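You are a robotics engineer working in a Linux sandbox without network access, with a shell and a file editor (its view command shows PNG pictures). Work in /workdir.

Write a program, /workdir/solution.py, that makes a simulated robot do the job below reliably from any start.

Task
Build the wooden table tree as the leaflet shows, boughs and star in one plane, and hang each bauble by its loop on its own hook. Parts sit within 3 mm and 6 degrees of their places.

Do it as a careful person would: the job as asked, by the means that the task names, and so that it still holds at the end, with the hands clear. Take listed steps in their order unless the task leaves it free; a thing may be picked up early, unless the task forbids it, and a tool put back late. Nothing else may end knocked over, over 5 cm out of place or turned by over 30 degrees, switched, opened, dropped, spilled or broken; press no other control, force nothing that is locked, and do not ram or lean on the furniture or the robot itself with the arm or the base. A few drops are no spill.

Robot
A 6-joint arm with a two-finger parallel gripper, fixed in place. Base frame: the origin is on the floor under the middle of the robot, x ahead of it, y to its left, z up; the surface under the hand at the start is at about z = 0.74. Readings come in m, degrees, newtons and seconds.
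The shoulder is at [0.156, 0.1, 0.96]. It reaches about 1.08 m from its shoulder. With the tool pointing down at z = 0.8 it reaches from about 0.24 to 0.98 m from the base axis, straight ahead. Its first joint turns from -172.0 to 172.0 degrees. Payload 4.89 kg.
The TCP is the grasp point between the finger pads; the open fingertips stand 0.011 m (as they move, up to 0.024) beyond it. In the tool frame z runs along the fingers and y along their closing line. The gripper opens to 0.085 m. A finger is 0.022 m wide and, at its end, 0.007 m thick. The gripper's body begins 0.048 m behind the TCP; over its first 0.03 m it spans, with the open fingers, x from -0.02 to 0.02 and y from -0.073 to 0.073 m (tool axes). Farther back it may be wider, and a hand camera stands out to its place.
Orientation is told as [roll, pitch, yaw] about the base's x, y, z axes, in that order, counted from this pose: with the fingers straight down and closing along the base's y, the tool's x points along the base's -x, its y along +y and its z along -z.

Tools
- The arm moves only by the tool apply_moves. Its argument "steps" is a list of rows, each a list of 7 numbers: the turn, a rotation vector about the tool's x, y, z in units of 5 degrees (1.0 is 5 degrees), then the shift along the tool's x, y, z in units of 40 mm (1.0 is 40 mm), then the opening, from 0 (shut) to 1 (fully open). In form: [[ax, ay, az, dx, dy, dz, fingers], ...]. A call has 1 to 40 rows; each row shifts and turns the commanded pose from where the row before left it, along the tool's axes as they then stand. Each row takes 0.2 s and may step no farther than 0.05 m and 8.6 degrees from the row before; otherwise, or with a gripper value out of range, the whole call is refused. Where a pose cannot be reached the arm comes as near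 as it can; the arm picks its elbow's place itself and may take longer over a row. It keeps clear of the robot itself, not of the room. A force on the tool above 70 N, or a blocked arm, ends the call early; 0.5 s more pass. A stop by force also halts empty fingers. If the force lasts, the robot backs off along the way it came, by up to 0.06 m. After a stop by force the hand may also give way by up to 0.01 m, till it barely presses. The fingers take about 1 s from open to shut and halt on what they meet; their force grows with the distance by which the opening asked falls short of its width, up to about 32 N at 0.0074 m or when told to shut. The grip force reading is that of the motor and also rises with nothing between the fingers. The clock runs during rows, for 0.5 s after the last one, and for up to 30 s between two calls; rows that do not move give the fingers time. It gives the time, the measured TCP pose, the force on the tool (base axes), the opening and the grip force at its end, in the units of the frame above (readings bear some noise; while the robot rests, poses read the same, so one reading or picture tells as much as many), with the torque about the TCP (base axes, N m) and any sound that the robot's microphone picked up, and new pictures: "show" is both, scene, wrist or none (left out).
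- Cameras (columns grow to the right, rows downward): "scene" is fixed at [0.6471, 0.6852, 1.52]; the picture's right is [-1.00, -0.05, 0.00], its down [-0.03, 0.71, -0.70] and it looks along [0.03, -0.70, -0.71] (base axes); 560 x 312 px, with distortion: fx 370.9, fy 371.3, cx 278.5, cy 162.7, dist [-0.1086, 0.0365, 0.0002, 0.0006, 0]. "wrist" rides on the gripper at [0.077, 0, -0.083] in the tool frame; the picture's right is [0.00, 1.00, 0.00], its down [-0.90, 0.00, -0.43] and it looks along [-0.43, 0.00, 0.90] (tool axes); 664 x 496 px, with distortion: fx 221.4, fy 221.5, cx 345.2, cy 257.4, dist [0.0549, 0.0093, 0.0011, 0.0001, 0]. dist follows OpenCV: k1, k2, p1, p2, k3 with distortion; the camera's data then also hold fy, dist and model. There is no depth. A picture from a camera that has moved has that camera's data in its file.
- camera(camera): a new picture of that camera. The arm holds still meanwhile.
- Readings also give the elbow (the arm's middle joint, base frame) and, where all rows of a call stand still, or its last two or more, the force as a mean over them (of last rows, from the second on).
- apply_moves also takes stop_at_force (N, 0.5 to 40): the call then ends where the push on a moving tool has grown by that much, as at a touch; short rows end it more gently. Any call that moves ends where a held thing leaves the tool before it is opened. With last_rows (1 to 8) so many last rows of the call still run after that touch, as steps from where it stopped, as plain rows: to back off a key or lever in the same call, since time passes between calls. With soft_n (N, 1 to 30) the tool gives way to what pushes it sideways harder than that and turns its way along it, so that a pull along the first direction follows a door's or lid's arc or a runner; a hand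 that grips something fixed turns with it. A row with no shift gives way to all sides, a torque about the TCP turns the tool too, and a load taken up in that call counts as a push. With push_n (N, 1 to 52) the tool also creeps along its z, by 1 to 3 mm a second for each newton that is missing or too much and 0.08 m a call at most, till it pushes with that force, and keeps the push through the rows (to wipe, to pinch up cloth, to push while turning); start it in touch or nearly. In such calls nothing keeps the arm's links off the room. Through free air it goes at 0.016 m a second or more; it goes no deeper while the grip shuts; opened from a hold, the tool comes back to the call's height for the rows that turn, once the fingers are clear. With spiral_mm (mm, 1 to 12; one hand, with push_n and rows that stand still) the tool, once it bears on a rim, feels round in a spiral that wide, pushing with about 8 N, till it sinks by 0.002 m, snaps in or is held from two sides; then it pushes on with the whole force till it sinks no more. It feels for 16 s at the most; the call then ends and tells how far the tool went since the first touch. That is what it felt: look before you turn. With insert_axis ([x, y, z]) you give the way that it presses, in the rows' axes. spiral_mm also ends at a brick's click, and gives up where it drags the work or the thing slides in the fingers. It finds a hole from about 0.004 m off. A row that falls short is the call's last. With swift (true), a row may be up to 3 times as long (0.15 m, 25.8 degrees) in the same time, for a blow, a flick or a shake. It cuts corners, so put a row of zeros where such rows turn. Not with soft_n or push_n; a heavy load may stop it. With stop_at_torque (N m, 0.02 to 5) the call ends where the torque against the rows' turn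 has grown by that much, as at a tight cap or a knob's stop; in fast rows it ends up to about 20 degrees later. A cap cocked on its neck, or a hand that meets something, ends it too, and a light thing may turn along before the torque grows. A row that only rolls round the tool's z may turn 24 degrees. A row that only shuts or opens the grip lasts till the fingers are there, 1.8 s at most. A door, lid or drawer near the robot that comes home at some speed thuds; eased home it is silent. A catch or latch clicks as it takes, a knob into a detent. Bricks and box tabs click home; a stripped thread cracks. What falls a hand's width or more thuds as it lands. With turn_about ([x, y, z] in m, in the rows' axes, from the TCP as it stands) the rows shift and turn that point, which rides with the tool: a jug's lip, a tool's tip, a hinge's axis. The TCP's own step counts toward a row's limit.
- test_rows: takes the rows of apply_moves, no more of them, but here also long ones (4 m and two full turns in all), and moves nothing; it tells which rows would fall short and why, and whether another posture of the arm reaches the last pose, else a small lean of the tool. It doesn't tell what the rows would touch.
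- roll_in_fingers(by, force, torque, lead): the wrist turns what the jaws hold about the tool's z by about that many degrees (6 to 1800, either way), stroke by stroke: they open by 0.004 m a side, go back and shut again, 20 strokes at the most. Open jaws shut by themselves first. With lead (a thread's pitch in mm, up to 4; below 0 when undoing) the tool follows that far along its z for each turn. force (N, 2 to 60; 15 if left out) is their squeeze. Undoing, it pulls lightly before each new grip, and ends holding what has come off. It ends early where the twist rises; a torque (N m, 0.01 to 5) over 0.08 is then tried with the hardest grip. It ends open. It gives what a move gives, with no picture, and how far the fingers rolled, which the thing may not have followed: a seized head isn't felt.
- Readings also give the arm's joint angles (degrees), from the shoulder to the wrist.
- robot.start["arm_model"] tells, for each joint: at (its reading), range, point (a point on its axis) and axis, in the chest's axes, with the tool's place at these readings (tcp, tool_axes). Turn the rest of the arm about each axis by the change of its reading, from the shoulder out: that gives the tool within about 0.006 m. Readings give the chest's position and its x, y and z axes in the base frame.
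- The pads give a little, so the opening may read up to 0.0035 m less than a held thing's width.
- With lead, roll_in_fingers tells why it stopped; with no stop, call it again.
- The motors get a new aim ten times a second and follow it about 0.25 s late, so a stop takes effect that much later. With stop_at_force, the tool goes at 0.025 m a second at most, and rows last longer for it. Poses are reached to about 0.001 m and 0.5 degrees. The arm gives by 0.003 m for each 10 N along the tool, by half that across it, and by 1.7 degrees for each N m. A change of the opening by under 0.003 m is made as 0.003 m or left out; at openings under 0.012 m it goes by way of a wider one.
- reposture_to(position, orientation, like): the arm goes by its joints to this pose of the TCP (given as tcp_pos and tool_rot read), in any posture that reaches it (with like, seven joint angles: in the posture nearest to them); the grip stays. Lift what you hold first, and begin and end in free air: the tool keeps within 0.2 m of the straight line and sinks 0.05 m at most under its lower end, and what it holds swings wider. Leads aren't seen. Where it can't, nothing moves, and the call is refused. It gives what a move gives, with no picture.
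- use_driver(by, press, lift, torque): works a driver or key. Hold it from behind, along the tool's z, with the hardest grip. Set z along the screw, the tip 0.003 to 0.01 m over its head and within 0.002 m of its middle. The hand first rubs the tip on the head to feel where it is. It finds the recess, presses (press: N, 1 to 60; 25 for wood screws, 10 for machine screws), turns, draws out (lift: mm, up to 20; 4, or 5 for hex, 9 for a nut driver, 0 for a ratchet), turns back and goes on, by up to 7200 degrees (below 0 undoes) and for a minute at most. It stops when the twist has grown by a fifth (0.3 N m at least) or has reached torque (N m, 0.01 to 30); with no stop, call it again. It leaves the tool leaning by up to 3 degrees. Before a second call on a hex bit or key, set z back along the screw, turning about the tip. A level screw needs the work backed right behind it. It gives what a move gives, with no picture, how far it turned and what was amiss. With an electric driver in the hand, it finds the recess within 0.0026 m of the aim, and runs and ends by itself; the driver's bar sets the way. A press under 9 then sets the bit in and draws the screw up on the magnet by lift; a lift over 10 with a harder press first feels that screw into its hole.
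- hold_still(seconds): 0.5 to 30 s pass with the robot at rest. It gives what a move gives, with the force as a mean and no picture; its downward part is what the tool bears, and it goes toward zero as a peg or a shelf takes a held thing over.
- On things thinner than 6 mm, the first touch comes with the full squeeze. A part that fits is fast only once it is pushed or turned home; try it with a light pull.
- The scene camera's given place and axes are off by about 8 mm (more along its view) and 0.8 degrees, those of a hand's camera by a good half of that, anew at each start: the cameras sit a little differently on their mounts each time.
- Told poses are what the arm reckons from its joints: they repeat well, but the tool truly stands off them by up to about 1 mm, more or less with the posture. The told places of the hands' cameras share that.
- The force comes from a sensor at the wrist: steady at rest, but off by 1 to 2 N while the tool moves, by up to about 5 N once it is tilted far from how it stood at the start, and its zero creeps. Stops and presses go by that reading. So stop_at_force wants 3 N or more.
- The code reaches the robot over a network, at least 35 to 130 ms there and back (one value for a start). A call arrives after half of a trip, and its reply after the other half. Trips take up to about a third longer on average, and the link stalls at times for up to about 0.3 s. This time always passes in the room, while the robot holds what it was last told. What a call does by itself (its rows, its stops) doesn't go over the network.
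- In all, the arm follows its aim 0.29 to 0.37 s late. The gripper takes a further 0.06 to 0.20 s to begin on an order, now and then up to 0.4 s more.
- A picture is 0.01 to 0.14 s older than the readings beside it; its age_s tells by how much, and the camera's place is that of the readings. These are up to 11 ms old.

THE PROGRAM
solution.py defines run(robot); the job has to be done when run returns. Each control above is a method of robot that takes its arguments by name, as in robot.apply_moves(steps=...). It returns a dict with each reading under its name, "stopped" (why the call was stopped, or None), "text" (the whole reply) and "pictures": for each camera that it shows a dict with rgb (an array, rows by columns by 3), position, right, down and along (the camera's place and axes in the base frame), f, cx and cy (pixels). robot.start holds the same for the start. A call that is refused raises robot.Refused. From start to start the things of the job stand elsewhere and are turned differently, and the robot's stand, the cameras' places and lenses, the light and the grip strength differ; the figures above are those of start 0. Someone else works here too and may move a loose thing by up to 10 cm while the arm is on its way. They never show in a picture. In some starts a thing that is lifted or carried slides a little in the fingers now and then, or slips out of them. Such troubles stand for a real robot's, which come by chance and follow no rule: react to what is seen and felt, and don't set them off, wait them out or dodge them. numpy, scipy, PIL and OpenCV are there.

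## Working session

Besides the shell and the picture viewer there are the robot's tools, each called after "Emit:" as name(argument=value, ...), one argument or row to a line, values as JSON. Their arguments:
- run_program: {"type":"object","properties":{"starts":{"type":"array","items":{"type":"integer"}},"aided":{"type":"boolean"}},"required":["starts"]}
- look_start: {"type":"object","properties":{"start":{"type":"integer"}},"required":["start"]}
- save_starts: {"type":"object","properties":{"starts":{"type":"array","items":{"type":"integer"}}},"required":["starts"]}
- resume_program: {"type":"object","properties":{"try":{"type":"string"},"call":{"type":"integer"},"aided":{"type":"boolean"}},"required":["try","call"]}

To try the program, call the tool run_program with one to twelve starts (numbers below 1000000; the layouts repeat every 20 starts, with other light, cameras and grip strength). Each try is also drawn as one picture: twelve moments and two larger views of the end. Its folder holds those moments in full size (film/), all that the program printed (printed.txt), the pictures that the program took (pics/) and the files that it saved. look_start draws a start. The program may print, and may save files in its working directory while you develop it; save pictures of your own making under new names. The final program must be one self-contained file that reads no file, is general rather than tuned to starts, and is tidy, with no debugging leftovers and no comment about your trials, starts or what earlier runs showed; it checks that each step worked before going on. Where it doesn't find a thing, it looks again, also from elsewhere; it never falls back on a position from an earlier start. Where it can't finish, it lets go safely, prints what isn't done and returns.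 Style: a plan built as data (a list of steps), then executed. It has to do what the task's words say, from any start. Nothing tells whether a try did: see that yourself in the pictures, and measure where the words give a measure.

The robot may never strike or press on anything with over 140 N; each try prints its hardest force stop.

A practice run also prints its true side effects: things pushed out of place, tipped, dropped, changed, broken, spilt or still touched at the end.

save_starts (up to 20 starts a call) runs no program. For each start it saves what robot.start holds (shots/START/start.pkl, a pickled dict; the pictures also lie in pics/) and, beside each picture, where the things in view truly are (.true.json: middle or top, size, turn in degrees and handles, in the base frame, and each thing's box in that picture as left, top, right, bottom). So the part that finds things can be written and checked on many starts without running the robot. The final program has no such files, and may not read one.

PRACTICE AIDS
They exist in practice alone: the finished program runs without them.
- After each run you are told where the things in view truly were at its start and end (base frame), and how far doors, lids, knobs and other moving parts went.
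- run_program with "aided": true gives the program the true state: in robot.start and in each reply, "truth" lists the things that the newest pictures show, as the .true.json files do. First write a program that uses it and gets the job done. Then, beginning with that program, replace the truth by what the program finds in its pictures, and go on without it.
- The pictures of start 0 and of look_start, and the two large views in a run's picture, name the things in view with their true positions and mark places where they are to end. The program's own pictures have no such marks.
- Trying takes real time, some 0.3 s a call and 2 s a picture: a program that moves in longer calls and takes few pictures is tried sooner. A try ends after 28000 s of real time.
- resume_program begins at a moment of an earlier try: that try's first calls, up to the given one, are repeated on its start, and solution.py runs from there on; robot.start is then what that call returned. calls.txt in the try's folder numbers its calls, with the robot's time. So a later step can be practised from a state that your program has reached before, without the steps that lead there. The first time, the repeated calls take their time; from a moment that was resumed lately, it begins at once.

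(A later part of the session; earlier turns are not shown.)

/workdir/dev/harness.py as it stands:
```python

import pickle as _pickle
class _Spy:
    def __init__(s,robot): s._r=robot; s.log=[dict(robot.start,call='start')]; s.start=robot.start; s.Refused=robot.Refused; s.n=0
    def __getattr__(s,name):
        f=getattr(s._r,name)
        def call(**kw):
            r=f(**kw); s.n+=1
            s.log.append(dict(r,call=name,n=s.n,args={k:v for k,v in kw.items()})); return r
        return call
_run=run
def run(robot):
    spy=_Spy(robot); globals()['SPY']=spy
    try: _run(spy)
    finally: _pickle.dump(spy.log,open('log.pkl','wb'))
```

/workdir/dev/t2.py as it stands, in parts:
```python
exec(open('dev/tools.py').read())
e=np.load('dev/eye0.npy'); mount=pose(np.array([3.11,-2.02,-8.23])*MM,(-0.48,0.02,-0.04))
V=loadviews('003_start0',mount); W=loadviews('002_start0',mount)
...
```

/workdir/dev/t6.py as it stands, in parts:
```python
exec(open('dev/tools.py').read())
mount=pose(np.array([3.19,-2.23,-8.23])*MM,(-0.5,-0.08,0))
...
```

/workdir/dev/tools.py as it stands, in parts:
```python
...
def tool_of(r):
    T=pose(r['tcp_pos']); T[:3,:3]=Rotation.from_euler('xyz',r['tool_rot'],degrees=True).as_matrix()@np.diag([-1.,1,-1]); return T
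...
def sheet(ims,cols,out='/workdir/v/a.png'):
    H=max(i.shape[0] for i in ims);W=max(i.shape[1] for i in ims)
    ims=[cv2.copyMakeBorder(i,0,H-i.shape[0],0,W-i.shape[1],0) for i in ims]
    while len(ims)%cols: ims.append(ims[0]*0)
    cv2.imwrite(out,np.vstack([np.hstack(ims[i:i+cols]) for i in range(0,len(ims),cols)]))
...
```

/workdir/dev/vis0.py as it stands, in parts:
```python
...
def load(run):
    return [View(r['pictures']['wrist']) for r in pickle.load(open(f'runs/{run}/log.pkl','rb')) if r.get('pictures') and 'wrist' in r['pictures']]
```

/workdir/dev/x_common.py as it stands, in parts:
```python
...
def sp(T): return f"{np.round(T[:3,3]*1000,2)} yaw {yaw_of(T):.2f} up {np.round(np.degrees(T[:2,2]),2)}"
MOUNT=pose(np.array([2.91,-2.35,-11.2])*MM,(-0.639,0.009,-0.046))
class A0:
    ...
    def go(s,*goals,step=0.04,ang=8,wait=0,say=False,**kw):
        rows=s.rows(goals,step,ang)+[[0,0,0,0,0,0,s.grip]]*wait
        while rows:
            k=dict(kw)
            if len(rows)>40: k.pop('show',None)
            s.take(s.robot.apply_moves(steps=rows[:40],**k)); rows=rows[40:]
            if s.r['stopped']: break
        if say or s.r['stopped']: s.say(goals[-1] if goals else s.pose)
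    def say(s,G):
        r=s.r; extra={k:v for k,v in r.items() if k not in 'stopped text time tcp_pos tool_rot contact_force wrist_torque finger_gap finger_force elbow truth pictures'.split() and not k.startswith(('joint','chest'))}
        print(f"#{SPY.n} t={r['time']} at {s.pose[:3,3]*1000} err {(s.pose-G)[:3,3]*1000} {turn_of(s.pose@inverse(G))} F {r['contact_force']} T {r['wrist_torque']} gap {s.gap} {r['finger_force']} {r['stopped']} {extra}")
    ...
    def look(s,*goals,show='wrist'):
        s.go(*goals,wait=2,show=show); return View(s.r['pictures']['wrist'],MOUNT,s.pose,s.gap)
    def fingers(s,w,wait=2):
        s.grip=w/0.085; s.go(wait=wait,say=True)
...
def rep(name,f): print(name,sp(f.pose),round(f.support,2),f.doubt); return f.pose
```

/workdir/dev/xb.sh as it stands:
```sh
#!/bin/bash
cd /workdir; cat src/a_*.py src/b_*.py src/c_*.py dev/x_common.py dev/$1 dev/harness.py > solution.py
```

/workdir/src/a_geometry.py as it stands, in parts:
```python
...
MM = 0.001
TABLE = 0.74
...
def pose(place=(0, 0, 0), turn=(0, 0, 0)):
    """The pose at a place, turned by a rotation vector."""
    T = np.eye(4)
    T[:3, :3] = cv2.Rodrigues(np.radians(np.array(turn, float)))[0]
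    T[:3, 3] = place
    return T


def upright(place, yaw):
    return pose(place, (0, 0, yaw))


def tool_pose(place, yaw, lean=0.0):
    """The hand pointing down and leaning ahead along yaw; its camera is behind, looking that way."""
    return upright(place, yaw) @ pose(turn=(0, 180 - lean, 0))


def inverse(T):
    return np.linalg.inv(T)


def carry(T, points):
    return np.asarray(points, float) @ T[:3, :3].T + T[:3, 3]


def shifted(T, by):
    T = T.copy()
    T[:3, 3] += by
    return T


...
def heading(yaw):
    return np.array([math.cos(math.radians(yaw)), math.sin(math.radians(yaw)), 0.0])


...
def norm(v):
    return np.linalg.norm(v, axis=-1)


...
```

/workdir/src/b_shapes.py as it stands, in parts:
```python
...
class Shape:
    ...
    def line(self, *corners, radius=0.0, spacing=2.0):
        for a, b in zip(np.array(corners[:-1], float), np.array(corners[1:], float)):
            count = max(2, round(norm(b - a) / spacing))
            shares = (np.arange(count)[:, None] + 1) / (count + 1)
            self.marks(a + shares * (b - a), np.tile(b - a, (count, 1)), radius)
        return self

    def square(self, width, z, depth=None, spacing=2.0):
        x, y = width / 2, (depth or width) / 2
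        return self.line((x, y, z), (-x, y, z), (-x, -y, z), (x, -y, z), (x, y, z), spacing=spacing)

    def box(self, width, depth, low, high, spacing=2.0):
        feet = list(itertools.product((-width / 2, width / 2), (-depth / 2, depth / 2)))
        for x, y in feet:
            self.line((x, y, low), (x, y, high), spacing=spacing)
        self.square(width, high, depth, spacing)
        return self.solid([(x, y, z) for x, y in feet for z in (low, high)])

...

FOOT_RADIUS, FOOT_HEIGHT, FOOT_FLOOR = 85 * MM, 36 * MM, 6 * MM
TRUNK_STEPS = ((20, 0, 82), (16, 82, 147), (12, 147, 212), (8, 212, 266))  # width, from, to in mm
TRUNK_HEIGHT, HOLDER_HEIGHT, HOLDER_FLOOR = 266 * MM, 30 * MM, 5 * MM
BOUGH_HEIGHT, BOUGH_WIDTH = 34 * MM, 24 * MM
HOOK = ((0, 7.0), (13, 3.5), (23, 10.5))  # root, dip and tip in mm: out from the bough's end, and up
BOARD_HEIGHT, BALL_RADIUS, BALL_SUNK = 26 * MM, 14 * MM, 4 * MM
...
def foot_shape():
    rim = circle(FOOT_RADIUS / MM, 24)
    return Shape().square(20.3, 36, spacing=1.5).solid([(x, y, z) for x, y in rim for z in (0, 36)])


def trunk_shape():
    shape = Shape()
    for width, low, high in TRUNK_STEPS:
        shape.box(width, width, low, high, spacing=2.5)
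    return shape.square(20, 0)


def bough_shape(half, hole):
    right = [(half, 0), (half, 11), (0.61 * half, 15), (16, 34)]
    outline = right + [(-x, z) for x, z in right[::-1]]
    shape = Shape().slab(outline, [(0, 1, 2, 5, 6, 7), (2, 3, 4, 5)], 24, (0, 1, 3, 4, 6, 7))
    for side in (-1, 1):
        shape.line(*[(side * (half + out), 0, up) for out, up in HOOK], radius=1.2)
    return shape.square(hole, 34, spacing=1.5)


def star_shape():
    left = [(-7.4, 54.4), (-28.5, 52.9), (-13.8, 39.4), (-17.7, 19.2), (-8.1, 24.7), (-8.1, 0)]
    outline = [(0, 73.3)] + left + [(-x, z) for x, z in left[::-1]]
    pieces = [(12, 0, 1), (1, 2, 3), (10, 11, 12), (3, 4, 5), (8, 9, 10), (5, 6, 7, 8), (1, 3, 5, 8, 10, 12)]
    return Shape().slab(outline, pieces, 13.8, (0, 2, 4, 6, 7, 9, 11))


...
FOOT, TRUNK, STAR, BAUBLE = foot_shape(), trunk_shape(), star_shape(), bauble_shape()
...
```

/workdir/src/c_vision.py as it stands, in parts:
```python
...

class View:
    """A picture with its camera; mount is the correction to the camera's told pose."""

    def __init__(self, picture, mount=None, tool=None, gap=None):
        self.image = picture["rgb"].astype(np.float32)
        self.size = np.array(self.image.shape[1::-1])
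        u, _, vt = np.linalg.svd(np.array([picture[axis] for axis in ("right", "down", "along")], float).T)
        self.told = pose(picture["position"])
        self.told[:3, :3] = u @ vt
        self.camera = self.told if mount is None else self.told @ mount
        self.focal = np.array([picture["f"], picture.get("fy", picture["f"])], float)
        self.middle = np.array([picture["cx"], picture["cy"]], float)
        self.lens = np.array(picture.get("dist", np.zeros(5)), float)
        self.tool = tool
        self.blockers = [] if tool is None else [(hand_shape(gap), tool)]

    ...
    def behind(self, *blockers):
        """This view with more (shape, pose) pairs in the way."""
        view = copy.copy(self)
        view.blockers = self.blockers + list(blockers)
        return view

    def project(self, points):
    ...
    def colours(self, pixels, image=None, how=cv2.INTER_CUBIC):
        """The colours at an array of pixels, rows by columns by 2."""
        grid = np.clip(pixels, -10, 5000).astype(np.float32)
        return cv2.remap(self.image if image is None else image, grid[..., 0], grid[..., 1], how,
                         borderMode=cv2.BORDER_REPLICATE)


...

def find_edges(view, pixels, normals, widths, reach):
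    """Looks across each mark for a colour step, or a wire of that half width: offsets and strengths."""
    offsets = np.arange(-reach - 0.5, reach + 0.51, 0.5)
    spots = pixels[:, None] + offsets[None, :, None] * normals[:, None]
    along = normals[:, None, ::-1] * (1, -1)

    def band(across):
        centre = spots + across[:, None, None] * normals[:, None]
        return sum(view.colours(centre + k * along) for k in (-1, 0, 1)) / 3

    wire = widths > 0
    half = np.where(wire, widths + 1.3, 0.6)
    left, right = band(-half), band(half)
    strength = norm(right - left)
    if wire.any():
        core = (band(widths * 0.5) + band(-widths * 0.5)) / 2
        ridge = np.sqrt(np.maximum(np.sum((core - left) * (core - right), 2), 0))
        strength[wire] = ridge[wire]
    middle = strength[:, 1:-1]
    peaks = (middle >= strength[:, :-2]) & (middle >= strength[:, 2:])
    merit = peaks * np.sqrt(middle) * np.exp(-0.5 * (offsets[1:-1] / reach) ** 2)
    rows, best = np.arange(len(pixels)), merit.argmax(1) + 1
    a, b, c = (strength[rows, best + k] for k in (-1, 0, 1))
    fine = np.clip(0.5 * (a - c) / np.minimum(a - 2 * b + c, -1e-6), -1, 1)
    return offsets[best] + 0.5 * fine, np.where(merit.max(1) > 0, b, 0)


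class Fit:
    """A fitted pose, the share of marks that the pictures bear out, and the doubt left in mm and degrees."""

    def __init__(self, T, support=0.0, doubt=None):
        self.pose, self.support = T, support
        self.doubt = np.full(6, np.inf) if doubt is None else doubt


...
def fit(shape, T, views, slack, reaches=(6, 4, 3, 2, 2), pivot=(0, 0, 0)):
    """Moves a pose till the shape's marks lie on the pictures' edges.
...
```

```bash
cd /workdir; python3 - <<'EOF'
s=open('src/c_vision.py').read()
s=s.replace('''        self.size = np.array''','''        self.light = (self.image / 255) ** GAMMA
        self.size = np.array''')
s=s.replace('''class View:''','''GAMMA = 2.2


class View:''')
a=s.index('def find_edges'); b=s.index('class Fit')
s=s[:a]+'''def contrast(view, image, pixels, normals, widths, offsets):
    """At these offsets across each mark: the size of the colour step, or how a wire of that half width stands out."""
    spots = pixels[:, None] + offsets[..., None] * normals[:, None]
    along = normals[:, None, ::-1] * (1, -1)

    def band(across):
        centre = spots + across[:, None, None] * normals[:, None]
        return sum(view.colours(centre + k * along, image) for k in (-1, 0, 1)) / 3

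    wire = widths > 0
    half = np.where(wire, widths + 1.3, 0.6)
    left, right = band(-half), band(half)
    size = norm(right - left)
    if wire.any():
        core = (band(widths * 0.5) + band(-widths * 0.5)) / 2
        size[wire] = np.sqrt(np.maximum(np.sum((core - left) * (core - right), 2), 0))[wire]
    return size


def find_edges(view, pixels, normals, widths, reach):
    """The offset and strength of the likeliest edge near each mark.

    It is placed in linear light, because there the lens's blur does not shift it to the dark side.
    """
    offsets = np.arange(-reach - 0.5, reach + 0.51, 0.5)
    size = contrast(view, view.image, pixels, normals, widths, offsets[None])
    middle = size[:, 1:-1]
    peaks = (middle >= size[:, :-2]) & (middle >= size[:, 2:])
    merit = peaks * np.sqrt(middle) * np.exp(-0.5 * (offsets[1:-1] / reach) ** 2)
    rows, best = np.arange(len(pixels)), merit.argmax(1) + 1
    near = offsets[best, None] + np.arange(-3, 4) * 0.5
    linear = contrast(view, view.light, pixels, normals, widths, near)
    top = linear[:, 1:-1].argmax(1) + 1
    a, b, c = (linear[rows, top + k] for k in (-1, 0, 1))
    fine = np.clip(0.5 * (a - c) / np.minimum(a - 2 * b + c, -1e-9), -1, 1)
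    return near[rows, top] + 0.5 * fine, np.where(merit.max(1) > 0, size[rows, best], 0)


'''+s[b:]
open('src/c_vision.py','w').write(s)
EOF
python3 dev/t2.py
```

```text
med 0.25
{'half': 47.76, 'knee': 29.05, 'kh': 14.87, 'eh': 10.95, 'flat': 15.91, 'top': 33.72, 'w': 23.69, 'hole': 8.79, 'h0': 7.13, 'hx': 12.19, 'h1': 5.13, 'tx': 23.72, 'h2': 9.51} [715.61 101.42 740.63] yaw -49.04 up [0. 0.]
med 0.15
{'half': 80.04, 'knee': 47.95, 'kh': 15.55, 'eh': 11.12, 'flat': 15.85, 'top': 34.18, 'w': 23.69, 'hole': 12.89, 'h0': 10.43, 'hx': 11.69, 'h1': 4.61, 'tx': 23.88, 'h2': 9.76} [798.4  151.83 739.85] yaw -26.25 up [0. 0.]
med 0.15
{'half': 112.02, 'knee': 67.33, 'kh': 15.48, 'eh': 11.19, 'flat': 15.92, 'top': 34.34, 'w': 23.58, 'hole': 16.88, 'h0': 3.47, 'hx': 14.01, 'h1': 0.98, 'tx': 23.69, 'h2': 9.73} [907.51 206.17 739.97] yaw 148.04 up [0. 0.]
med 0.18
{'z1': 82.44, 'z2': 146.2, 'z3': 210.09, 'z4': 266.07, 'w1': 19.79, 'w2': 15.72, 'w3': 11.65, 'w4': 7.54} [886.35 -87.37 745.  ] yaw -131.45 up [-0.05  0.02]
med 0.23
{'top': 72.66, 'ax': 28.25, 'az': 52.39, 'n1x': 7.52, 'n1z': 53.69, 'n2x': 12.37, 'n2z': 39.46, 'lx': 17.36, 'lz': 19.81, 'sx': 8.02, 'sz': 25.27, 'th': 14.05} [ 520.96 -252.55  766.  ] yaw -133.33 up [0. 0.]
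med 0.2
{'w': 20.4, 'z': 36.69} [591.73   3.29 740.  ] yaw 9.08 up [0. 0.]
med 0.09
{'w': 79.73, 'd': 79.78, 'z': 30.1} [886.23 -87.13 740.  ] yaw -131.35 up [0. 0.]
```

```bash
cd /workdir; python3 - <<'EOF'
s=open('src/b_shapes.py').read()
s=s.replace("((20, 0, 82), (16, 82, 147), (12, 147, 212), (8, 212, 266))","((20, 0, 82), (16, 82, 146), (12, 146, 210), (8, 210, 266))")
s=s.replace("shape.box(width, width, low, high, spacing=2.5)","shape.box(width - BEVEL, width - BEVEL, low, high, spacing=2.5)").replace("shape.square(20, 0)","shape.square(20 - BEVEL, 0)")
s=s.replace("(0.61 * half, 15)","(0.6 * half, 15.3)").replace("(2, 3, 4, 5)], 24, (0","(2, 3, 4, 5)], 24 - BEVEL, (0")
s=s.replace("HOOK = ((0, 7.0), (13, 3.5), (23, 10.5))","HOOK = ((0, 7.0), (12.5, 4.0), (23.5, 10.0))")
s=s.replace("FOOT_RADIUS, FOOT_HEIGHT,","BEVEL = 0.3  # mm by which broken edges make a wooden part look narrower\nFOOT_RADIUS, FOOT_HEIGHT,")
s=s.replace("square(20.3, 36,","square(20.5, 36.3,")
s=s.replace("[(-7.4, 54.4), (-28.5, 52.9), (-13.8, 39.4), (-17.7, 19.2), (-8.1, 24.7), (-8.1, 0)]","[(-7.5, 53.6), (-28.3, 52.4), (-12.4, 39.3), (-17.4, 19.5), (-8, 25.3), (-8, 0)]").replace("(0, 73.3)","(0, 72.7)").replace("pieces, 13.8","pieces, 14")
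open('src/b_shapes.py','w').write(s)
s=open('dev/x_common.py').read()
s=s.replace("np.array([2.91,-2.35,-11.2])*MM,(-0.639,0.009,-0.046)","np.array([3.11,-2.02,-8.23])*MM,(-0.48,0.02,-0.04)")
open('dev/x_common.py','w').write(s)
EOF
cat > dev/t7.py <<'EOF'
exec(open('dev/tools.py').read())
L=[r for r in pickle.load(open('runs/004_start0/log.pkl','rb')) if r.get('pictures') and 'scene' in r['pictures']][1:]
ims=[]
for r,ax,ys in ((L[0],X,(0,0.02)),(L[1],Y,(0,-0.045))):
  for y in ys:
    v=View(r['pictures']['scene']); T=tool_of(r); res=0.0005
    u=np.arange(-0.12,0.12,res); z=np.arange(-0.34,0.05,res)
    P=u[None,:,None]*ax+z[:,None,None]*Z+y*(Y if ax is X else X)
    im=np.clip(v.colours(v.project(carry(T,P))),0,255)[...,::-1]; im=np.ascontiguousarray((255*(im/255)**0.6).astype(np.uint8)); o=im.copy()
    for k in range(-340,121,20):
        a=int((k/1000+0.12)/res); b=int((k/1000+0.34)/res)
        cv2.line(o,(a,0),(a,999),(255,255,255)); cv2.line(o,(0,b),(999,b),(255,255,255)); cv2.putText(im,str(k),(a,10),0,0.35,(0,255,255)); cv2.putText(im,str(k),(0,b),0,0.35,(0,255,255))
    ims.append(cv2.addWeighted(im,.8,o,.2,0))
sheet(ims,4)
EOF
python3 dev/t7.py
cat > dev/x2.py <<'EOF'
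def run(robot):
    a=A0(robot); a.grip=0
    F=upright((0.593,0.004,0.74),10); T=upright((0.593,0.004,0.746),10); H=(FOOT,F)
    a.go(wait=3,say=True)
    v=a.look().behind(H); rep('held',fit(TRUNK,T,[v],(3,3,0.3,2,2,2)))
    a.fingers(0.04); G=a.pose.copy(); e=heading(10); n=heading(100)
    v=a.look().behind(H); rep('free',fit(TRUNK,T,[v],(3,3,0.3,2,2,2)))
    a.go(shifted(G,-0.06*e+0.03*Z),step=0.02); a.fingers(0.085)
    def survey(T):
        vs=[a.look(tool_pose(np.r_[T[:2,3],z]-0.07*heading(y),y,45)).behind(H) for y,z in ((10,0.97),(55,0.95),(-35,0.95))]
        return rep('trunk',fit(TRUNK,T,vs,(3,3,1,2,2,3),pivot=(0,0,0.03)))
    T=survey(T)
    # is it fast? push the top sideways
    a.go(tool_pose(np.r_[T[:2,3],0.99]-0.07*e,10,45)); a.fingers(0.0)
    a.go(tool_pose(np.r_[T[:2,3],1.0]-0.035*e,10,45))
    for d in (0.028,0.026,0.024,0.022,0.020,0.018):
        a.go(tool_pose(np.r_[T[:2,3],1.0]-d*e,10,45),wait=4,step=0.002,say=True)
    a.go(tool_pose(np.r_[T[:2,3],1.0]-0.07*e,10,45)); a.fingers(0.085)
    T=survey(T)
EOF
dev/xb.sh x2.py
```

```text
(no output)
```

View /workdir/v/a.png

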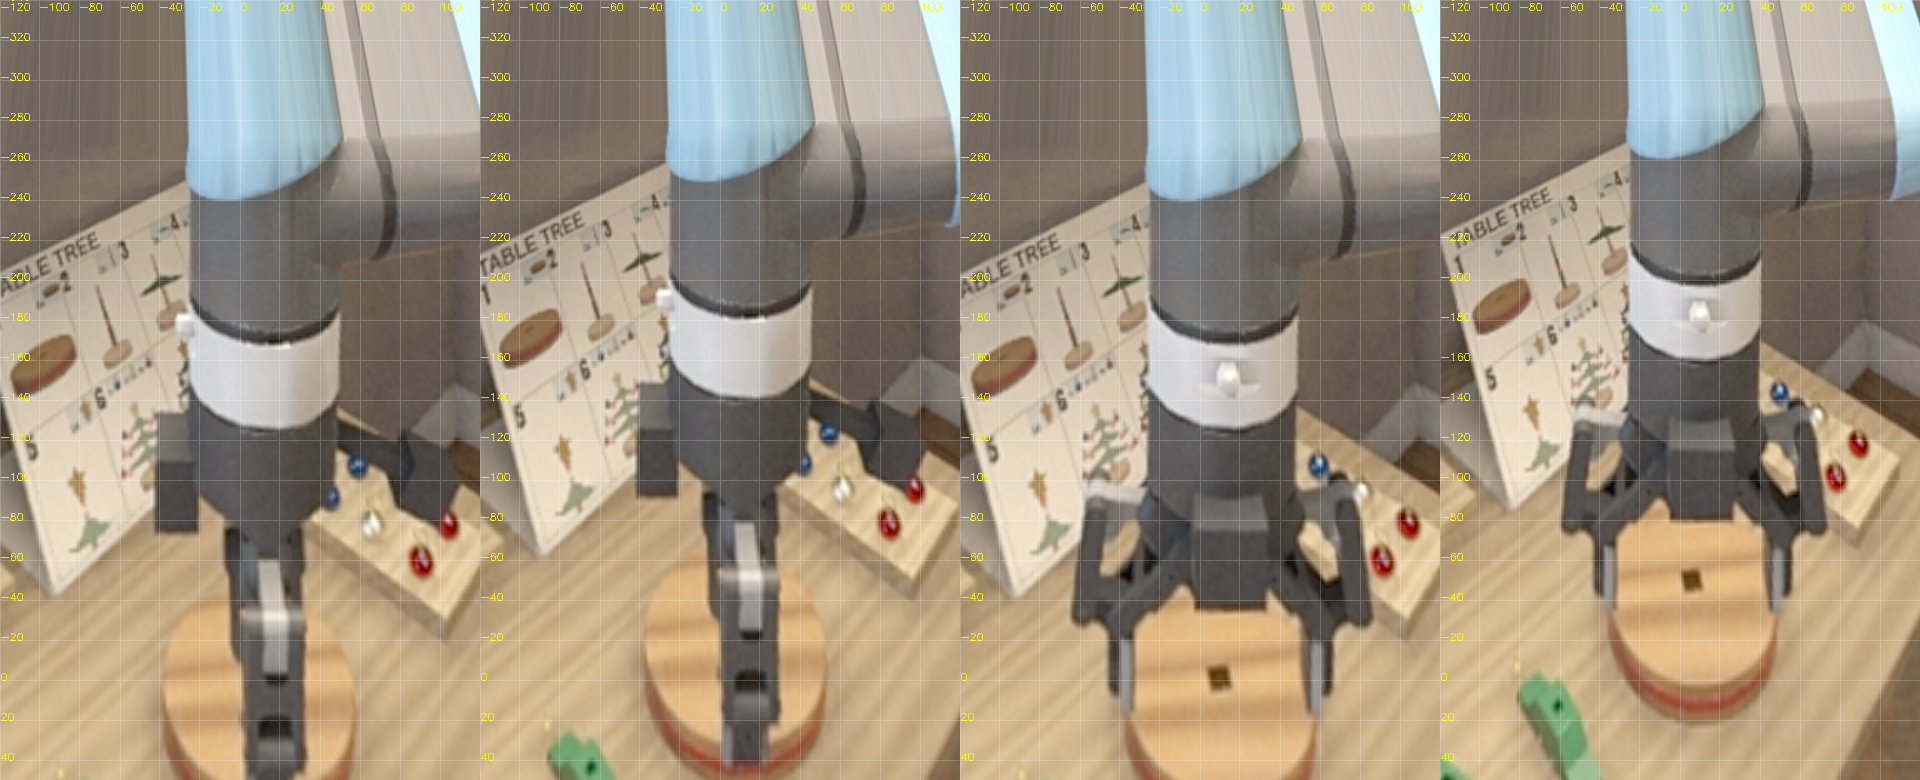

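Emit:
resume_program(
  try="004_start0",
  call=28,
  aided=true,
)

```text
start 0: the program ran to its end; ended at 111 s after 23 calls; force stops 0; side effects: none; picture: runs/005_start0/film.png
truly, at the start (base frame, m): round tree foot middle [0.592, 0.003, 0.758], turned 9.0 degrees; stepped tree trunk middle [0.887, -0.088, 0.878], turned -131.0 degrees; tree star middle [0.521, -0.253, 0.802], turned -133.0 degrees; long fir bough middle [0.908, 0.205, 0.757], turned 148.0 degrees; looped red bauble middle [0.413, -0.109, 0.785], turned -133.0 degrees; looped red bauble middle [0.372, -0.153, 0.785], turned -133.0 degrees; medium fir bough middle [0.799, 0.151, 0.757], turned -26.0 degrees; looped silver bauble middle [0.454, -0.148, 0.785], turned -133.0 degrees; looped silver bauble middle [0.413, -0.192, 0.785], turned -133.0 degrees; short fir bough middle [0.716, 0.101, 0.757], turned -49.0 degrees; looped blue bauble middle [0.495, -0.187, 0.785], turned -133.0 degrees; looped blue bauble middle [0.453, -0.23, 0.785], turned -133.0 degrees; dimpled bauble board middle [0.454, -0.19, 0.753], turned -133.0 degrees; tree leaflet middle [0.724, -0.321, 0.873], turned -131.0 degrees
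truly, at the end (base frame, m): round tree foot middle [0.593, 0.004, 0.758], turned 10.0 degrees; stepped tree trunk middle [0.593, 0.004, 0.879], turned -80.0 degrees; tree star middle [0.521, -0.253, 0.802], turned -133.0 degrees; long fir bough middle [0.908, 0.205, 0.757], turned 148.0 degrees; looped red bauble middle [0.413, -0.109, 0.785], turned -133.0 degrees; looped red bauble middle [0.372, -0.153, 0.785], turned -133.0 degrees; medium fir bough middle [0.799, 0.151, 0.757], turned -26.0 degrees; looped silver bauble middle [0.454, -0.148, 0.785], turned -133.0 degrees; looped silver bauble middle [0.413, -0.192, 0.785], turned -133.0 degrees; short fir bough middle [0.716, 0.101, 0.757], turned -49.0 degrees; looped blue bauble middle [0.495, -0.187, 0.785], turned -133.0 degrees; looped blue bauble middle [0.453, -0.23, 0.785], turned -133.0 degrees; dimpled bauble board middle [0.454, -0.19, 0.753], turned -133.0 degrees; trunk holder block middle [0.887, -0.088, 0.755], turned -131.0 degrees; tree leaflet middle [0.724, -0.321, 0.873], turned -131.0 degrees
#1 t=68.2 at [589.8   2.2 861.6] err [0. 0. 0.] [ 0. -0. -0.] F [-3.6, 1.6, 8.8] T [0.32, 0.07, 0.03] gap 0.016 31.6 None {'mean force': [-3.42, 1.8, 8.8]}
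held [591.36   4.83 746.12] yaw 9.92 up [ 0.25 -0.85] 0.85 [1.68 0.41 0.14 0.14 0.94 1.91]
#3 t=71.6 at [589.6   2.3 861.7] err [0. 0. 0.] [-0. -0. -0.] F [-1.3, -1.2, 1.3] T [0.06, 0.02, 0.05] gap 0.0395 0.0 None {'mean force': [-1.26, -1.34, 1.43]}
free [591.17   4.6  745.79] yaw 9.91 up [0.18 0.06] 0.99 [1.64 0.36 0.13 0.11 0.88 1.76]
#6 t=76.2 at [532.2  -8.1 889.2] err [0. 0. 0.] [ 0.  0. -0.] F [-0.9, -1.8, 1.0] T [0.14, 0.04, 0.09] gap 0.0851 0.1 None {'mean force': [-0.89, -1.72, 0.93]}
trunk [592.38   4.84 745.99] yaw 8.73 up [-0.02  0.06] 0.94 [0.15 0.13 0.15 0.05 0.06 0.57]
#11 t=88.0 at [522.8  -7.  990.5] err [0. 0. 0.] [ 0. -0. -0.] F [-0.8, -1.4, 0.8] T [0.08, 0.01, 0.06] gap 0.0 25.6 None {'mean force': [-0.95, -1.38, 0.82]}
#13 t=91.2 at [ 564.1   -0.3 1000.2] err [-0.7  -0.28  0.2 ] [-0.43 -0.38  0.1 ] F [-1.2, -1.5, 1.0] T [0.1, 0.0, 0.07] gap 0.0 25.7 None {'mean force': [-1.09, -1.56, 1.06]}
#14 t=93.1 at [ 566.4    1.  1000.3] err [-0.37  0.67  0.3 ] [0.12 0.12 0.04] F [-1.4, -1.7, 1.0] T [0.1, -0.01, 0.08] gap 0.0 25.7 None {'mean force': [-1.3, -1.7, 0.99]}
#15 t=95.0 at [ 569.2    0.4 1000. ] err [ 0.46 -0.28  0.  ] [0.12 0.12 0.04] F [-1.9, -1.6, 0.9] T [0.1, -0.02, 0.06] gap 0.0 21.6 None {'mean force': [-1.87, -1.55, 0.96]}
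#16 t=96.7 at [ 570.4    0.3 1000.2] err [-0.31 -0.72  0.2 ] [0.12 0.12 0.04] F [-2.6, -1.5, 1.0] T [0.07, -0.01, 0.05] gap 0.0 21.8 None {'mean force': [-2.59, -1.56, 0.91]}
#17 t=98.6 at [572.4   1.9 999.6] err [-0.28  0.53 -0.4 ] [-0.36 -0.37 -0.03] F [-3.2, -2.3, 1.9] T [0.13, 0.01, 0.11] gap 0.0 22.2 None {'mean force': [-3.28, -2.38, 2.07]}
#18 t=100.5 at [ 574.3    2.  1000.2] err [-0.35  0.28  0.2 ] [0.12 0.12 0.04] F [-3.6, -2.4, 2.1] T [0.11, 0.06, 0.12] gap 0.0 21.8 None {'mean force': [-3.59, -2.52, 2.18]}
#20 t=104.0 at [524.2  -7.6 999.8] err [0. 0. 0.] [0. 0. 0.] F [-1.0, -1.2, 1.3] T [0.07, 0.05, 0.04] gap 0.0851 0.0 None {'mean force': [-0.98, -1.2, 1.24]}
trunk [592.57   4.86 745.74] yaw 9.14 up [-0.03  0.1 ] 0.94 [0.14 0.13 0.14 0.05 0.05 0.57]
```

```bash
cd /workdir; cat >> dev/x_common.py <<'EOF'
LONG,MEDIUM,SHORT=bough_shape(112,16.8),bough_shape(80,12.8),bough_shape(48,8.8)
def seat_exp(a,sh,P,grasp,seat,entry,T,block,yawto,width):
    G=P@grasp
    a.go(shifted(a.pose,Z*(1.1-a.pose[2,3])),shifted(G,Z*(1.0-G[2,3])))
    a.grip=(width+0.02)/0.085
    v=a.look(shifted(G,0.06*Z)); P=rep('lying',fit(sh,P,[v],(5,5,0,0,0,5))); G=P@grasp
    a.go(G,step=0.02); v2=a.look(); rep('close',fit(sh,P,[v2],(5,5,0,0,0,5))); P=rep('both',fit(sh,P,[v,v2],(5,5,0,0,0,5)))
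    held=inverse(a.pose)@P; a.fingers(0); a.go(shifted(a.pose,0.05*Z),step=0.01); v=a.look()
    print('held   ',sp(a.pose@held)); Q=rep('in hand',fit(sh,a.pose@held,[v],(.3,2,.3,2,.3,2))); rep('in hand free',fit(sh,a.pose@held,[v],(3,3,3,2,2,2))); held=inverse(a.pose)@Q
    def at(z): return T@pose((0,0,z),(0,0,yawto))@inverse(held)
    a.go(shifted(a.pose,Z*(at(0.285)[2,3]-a.pose[2,3])))
    vs=[]
    for s in (0.055,-0.055):
        v=a.look(at(0.285)@pose((0,s,0))); vs.append(v.behind((sh,a.pose@held),*block))
    T=rep('trunk',fit(TRUNK,T,vs,(3,3,0.3,1,1,1),pivot=(0,0,0.03))); print('  entry',carry(T,(0,0,entry))*1000)
    print('held   ',sp(a.pose@held)); rep('in hand',fit(sh,a.pose@held,[vs[-1].behind() if 0 else v],(.3,2,.3,2,.3,2)))
    a.go(at(0.272),wait=1); a.fine(at(0.272))
    if entry<0.26: a.go(at(entry+0.004),step=0.005,stop_at_force=4); a.fine(at(entry+0.004))
    v=a.look(); rep('trunk',fit(TRUNK,T,[v.behind((sh,a.pose@held),*block)],(3,3,0.3,1,1,1),pivot=(0,0,0.03)))
    a.go(at(seat-0.002),step=0.003,stop_at_force=4,say=True); z=(inverse(T)@a.pose@held)[:3,3]; print('rel',z*1000)
    if z[2]>entry-0.003:
        a.go(wait=3,push_n=8,spiral_mm=2,insert_axis=[float(x) for x in a.pose[:3,:3].T@-T[:3,2]],say=True); print('rel',(inverse(T)@a.pose@held)[:3,3]*1000)
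    if z[2]>seat+0.001:
        a.go(shifted(a.pose,-Z*((inverse(T)@a.pose@held)[2,3]-seat+0.003)),step=0.003,stop_at_force=4,say=True); print('rel',(inverse(T)@a.pose@held)[:3,3]*1000)
    a.go(wait=3,say=True)
    P=a.pose@held; a.fingers(width+0.02)
    a.go(a.pose@pose((0,0,-0.06)),step=0.015); v=a.look().behind((TRUNK,T))
    print('left at',sp(P)); P=rep('placed',fit(sh,P,[v],(2,2,2,2,2,3)))
    a.go(a.pose@pose((0,0,-0.06)))
    return T,P
EOF
cat > dev/x3.py <<'EOF'
def run(robot):
    a=A0(robot)
    F=upright((0.593,0.004,0.74),10); T=upright((0.5925,0.0048,0.746),10); block=[(FOOT,F)]
    for sh,P,t,off,seat,entry in ((LONG,upright((0.9075,0.206,TABLE),-32),30,0.02,0.082,0.146),(MEDIUM,upright((0.798,0.152,TABLE),-26),25,0.022,0.146,0.210),(SHORT,upright((0.7156,0.1014,TABLE),-49),20,0.006,0.210,0.266)):
        T,P=seat_exp(a,sh,P,tool_pose((-off,0,0.029),0,t),seat,entry,T,block,-90,0.024); block.append((sh,P))
    T,P=seat_exp(a,STAR,upright((0.521,-0.2526,0.766),-133),tool_pose((0,0,0.052),0,25),0.246,0.266,T,block,-90,0.014)
    a.look(show='both')
EOF
dev/xb.sh x3.py
```

```text
(no output)
```

Emit:
resume_program(
  try="005_start0",
  call=51,
)

```text
start 0: the program ran to its end; ended at 275 s after 98 calls; force stops 0; side effects: none; picture: runs/006_start0/film.png
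truly, at the start (base frame, m): round tree foot middle [0.592, 0.003, 0.758], turned 9.0 degrees; stepped tree trunk middle [0.887, -0.088, 0.878], turned -131.0 degrees; tree star middle [0.521, -0.253, 0.802], turned -133.0 degrees; long fir bough middle [0.908, 0.205, 0.757], turned 148.0 degrees; looped red bauble middle [0.413, -0.109, 0.785], turned -133.0 degrees; looped red bauble middle [0.372, -0.153, 0.785], turned -133.0 degrees; medium fir bough middle [0.799, 0.151, 0.757], turned -26.0 degrees; looped silver bauble middle [0.454, -0.148, 0.785], turned -133.0 degrees; looped silver bauble middle [0.413, -0.192, 0.785], turned -133.0 degrees; short fir bough middle [0.716, 0.101, 0.757], turned -49.0 degrees; looped blue bauble middle [0.495, -0.187, 0.785], turned -133.0 degrees; looped blue bauble middle [0.453, -0.23, 0.785], turned -133.0 degrees; dimpled bauble board middle [0.454, -0.19, 0.753], turned -133.0 degrees; tree leaflet middle [0.724, -0.321, 0.873], turned -131.0 degrees
truly, at the end (base frame, m): round tree foot middle [0.593, 0.004, 0.758], turned 10.0 degrees; stepped tree trunk middle [0.593, 0.004, 0.879], turned -80.0 degrees; tree star middle [0.593, 0.004, 1.024], turned -80.0 degrees; long fir bough middle [0.593, 0.004, 0.845], turned 100.0 degrees; looped red bauble middle [0.413, -0.109, 0.785], turned -133.0 degrees; looped red bauble middle [0.372, -0.153, 0.785], turned -133.0 degrees; medium fir bough middle [0.799, 0.151, 0.757], turned -26.0 degrees; looped silver bauble middle [0.454, -0.148, 0.785], turned -133.0 degrees; looped silver bauble middle [0.413, -0.192, 0.785], turned -133.0 degrees; short fir bough middle [0.716, 0.101, 0.757], turned -49.0 degrees; looped blue bauble middle [0.495, -0.187, 0.785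], turned -133.0 degrees; looped blue bauble middle [0.453, -0.23, 0.785], turned -134.0 degrees
.1 None {'mean force': [-0.14, 0.24, 1.03], 'hardest press of base, trunk or arm so far': '68 N', 'stops so far': 3}
left at [593.67   4.65 954.23] yaw -80.47 up [ 0.02 -0.12]
placed [592.55   5.63 953.73] yaw -80.17 up [-0.37  0.82] 0.55 [0.88 0.26 1.58 0.6  1.12 0.43]
lying [ 521.1  -253.03  766.  ] yaw -131.91 up [0. 0.] 0.84 [0.26 0.26 0.   0.   0.   1.06]
close [ 520.22 -253.12  766.  ] yaw -135.28 up [0. 0.] 0.73 [0.3  0.18 0.   0.   0.   0.72]
both [ 520.63 -253.29  766.  ] yaw -132.84 up [0. 0.] 0.77 [0.23 0.2  0.   0.   0.   0.76]
#83 t=251.4 at [ 521.  -252.9  817.7] err [0. 0. 0.] [-0.  0. -0.] F [0.9, -0.1, 0.4] T [0.02, 0.08, 0.02] gap 0.014 31.4 None {'mean force': [0.78, -0.12, 0.52], 'hardest press of base, trunk or arm so far': '68 N', 'stops so far': 3}
held    [ 520.73 -253.3   815.9 ] yaw -132.34 up [ 0. -0.]
in hand [ 520.5  -253.07  815.98] yaw -133.13 up [ 0.1  -0.28] 0.79 [0.25 0.43 0.17 0.42 0.24 0.88]
in hand free [ 520.76 -252.77  815.95] yaw -132.18 up [ 0.08 -0.91] 0.79 [0.49 0.4  0.28 0.59 0.36 1.41]
trunk [592.42   4.78 746.11] yaw 9.40 up [0.08 0.01] 0.82 [0.48 0.95 0.24 0.25 0.13 0.88]
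  entry [ 592.8     4.84 1012.11]
held    [ 538.9    -5.75 1030.38] yaw -80.60 up [ 0.04 -0.24]
in hand [ 539.17   -5.66 1030.45] yaw -79.67 up [ 0.43 -0.25] 0.75 [0.27 0.29 0.16 0.28 0.22 0.71]
#90 t=263.2 at [ 592.7    5.7 1068.9] err [-0.15  0.18 -0.73] [-0.25 -0.05  0.05] F [-0.2, -0.2, 1.3] T [0.08, -0.01, 0.05] gap 0.014 31.8 None {'hardest press of base, trunk or arm so far': '68 N', 'stops so far': 3}
trunk [592.37   5.09 746.12] yaw 9.41 up [0.04 0.15] 1.0 [2.24 2.45 0.3  0.59 0.57 1.  ]
#92 t=267.1 at [ 593.     5.3 1041.7] err [ 0.19 -0.21  0.07] [ 0.25 -0.04 -0.01] F [0.9, 0.1, 1.0] T [0.02, 0.14, -0.03] gap 0.014 31.9 None {'hardest press of base, trunk or arm so far': '68 N', 'stops so far': 3}
rel [  0.23  -0.02 244.07]
#93 t=268.4 at [ 593.     5.3 1041.8] err [0. 0. 0.] [-0. -0. -0.] F [0.7, 0.3, 0.7] T [-0.02, 0.11, -0.01] gap 0.014 32.1 None {'mean force': [0.77, 0.25, 0.9], 'hardest press of base, trunk or arm so far': '68 N', 'stops so far': 3}
#94 t=269.9 at [ 593.     5.3 1041.8] err [0. 0. 0.] [-0. -0. -0.] F [0.7, 0.4, 1.0] T [0.0, 0.1, -0.02] gap 0.0344 0.0 None {'mean force': [0.81, 0.28, 1.0], 'hardest press of base, trunk or arm so far': '68 N', 'stops so far': 3}
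left at [593.     4.85 990.28] yaw -80.60 up [ 0.04 -0.24]
placed [592.5    5.28 988.84] yaw -79.46 up [0.58 0.59] 0.91 [0.84 0.51 0.85 0.45 0.57 1.23]
```

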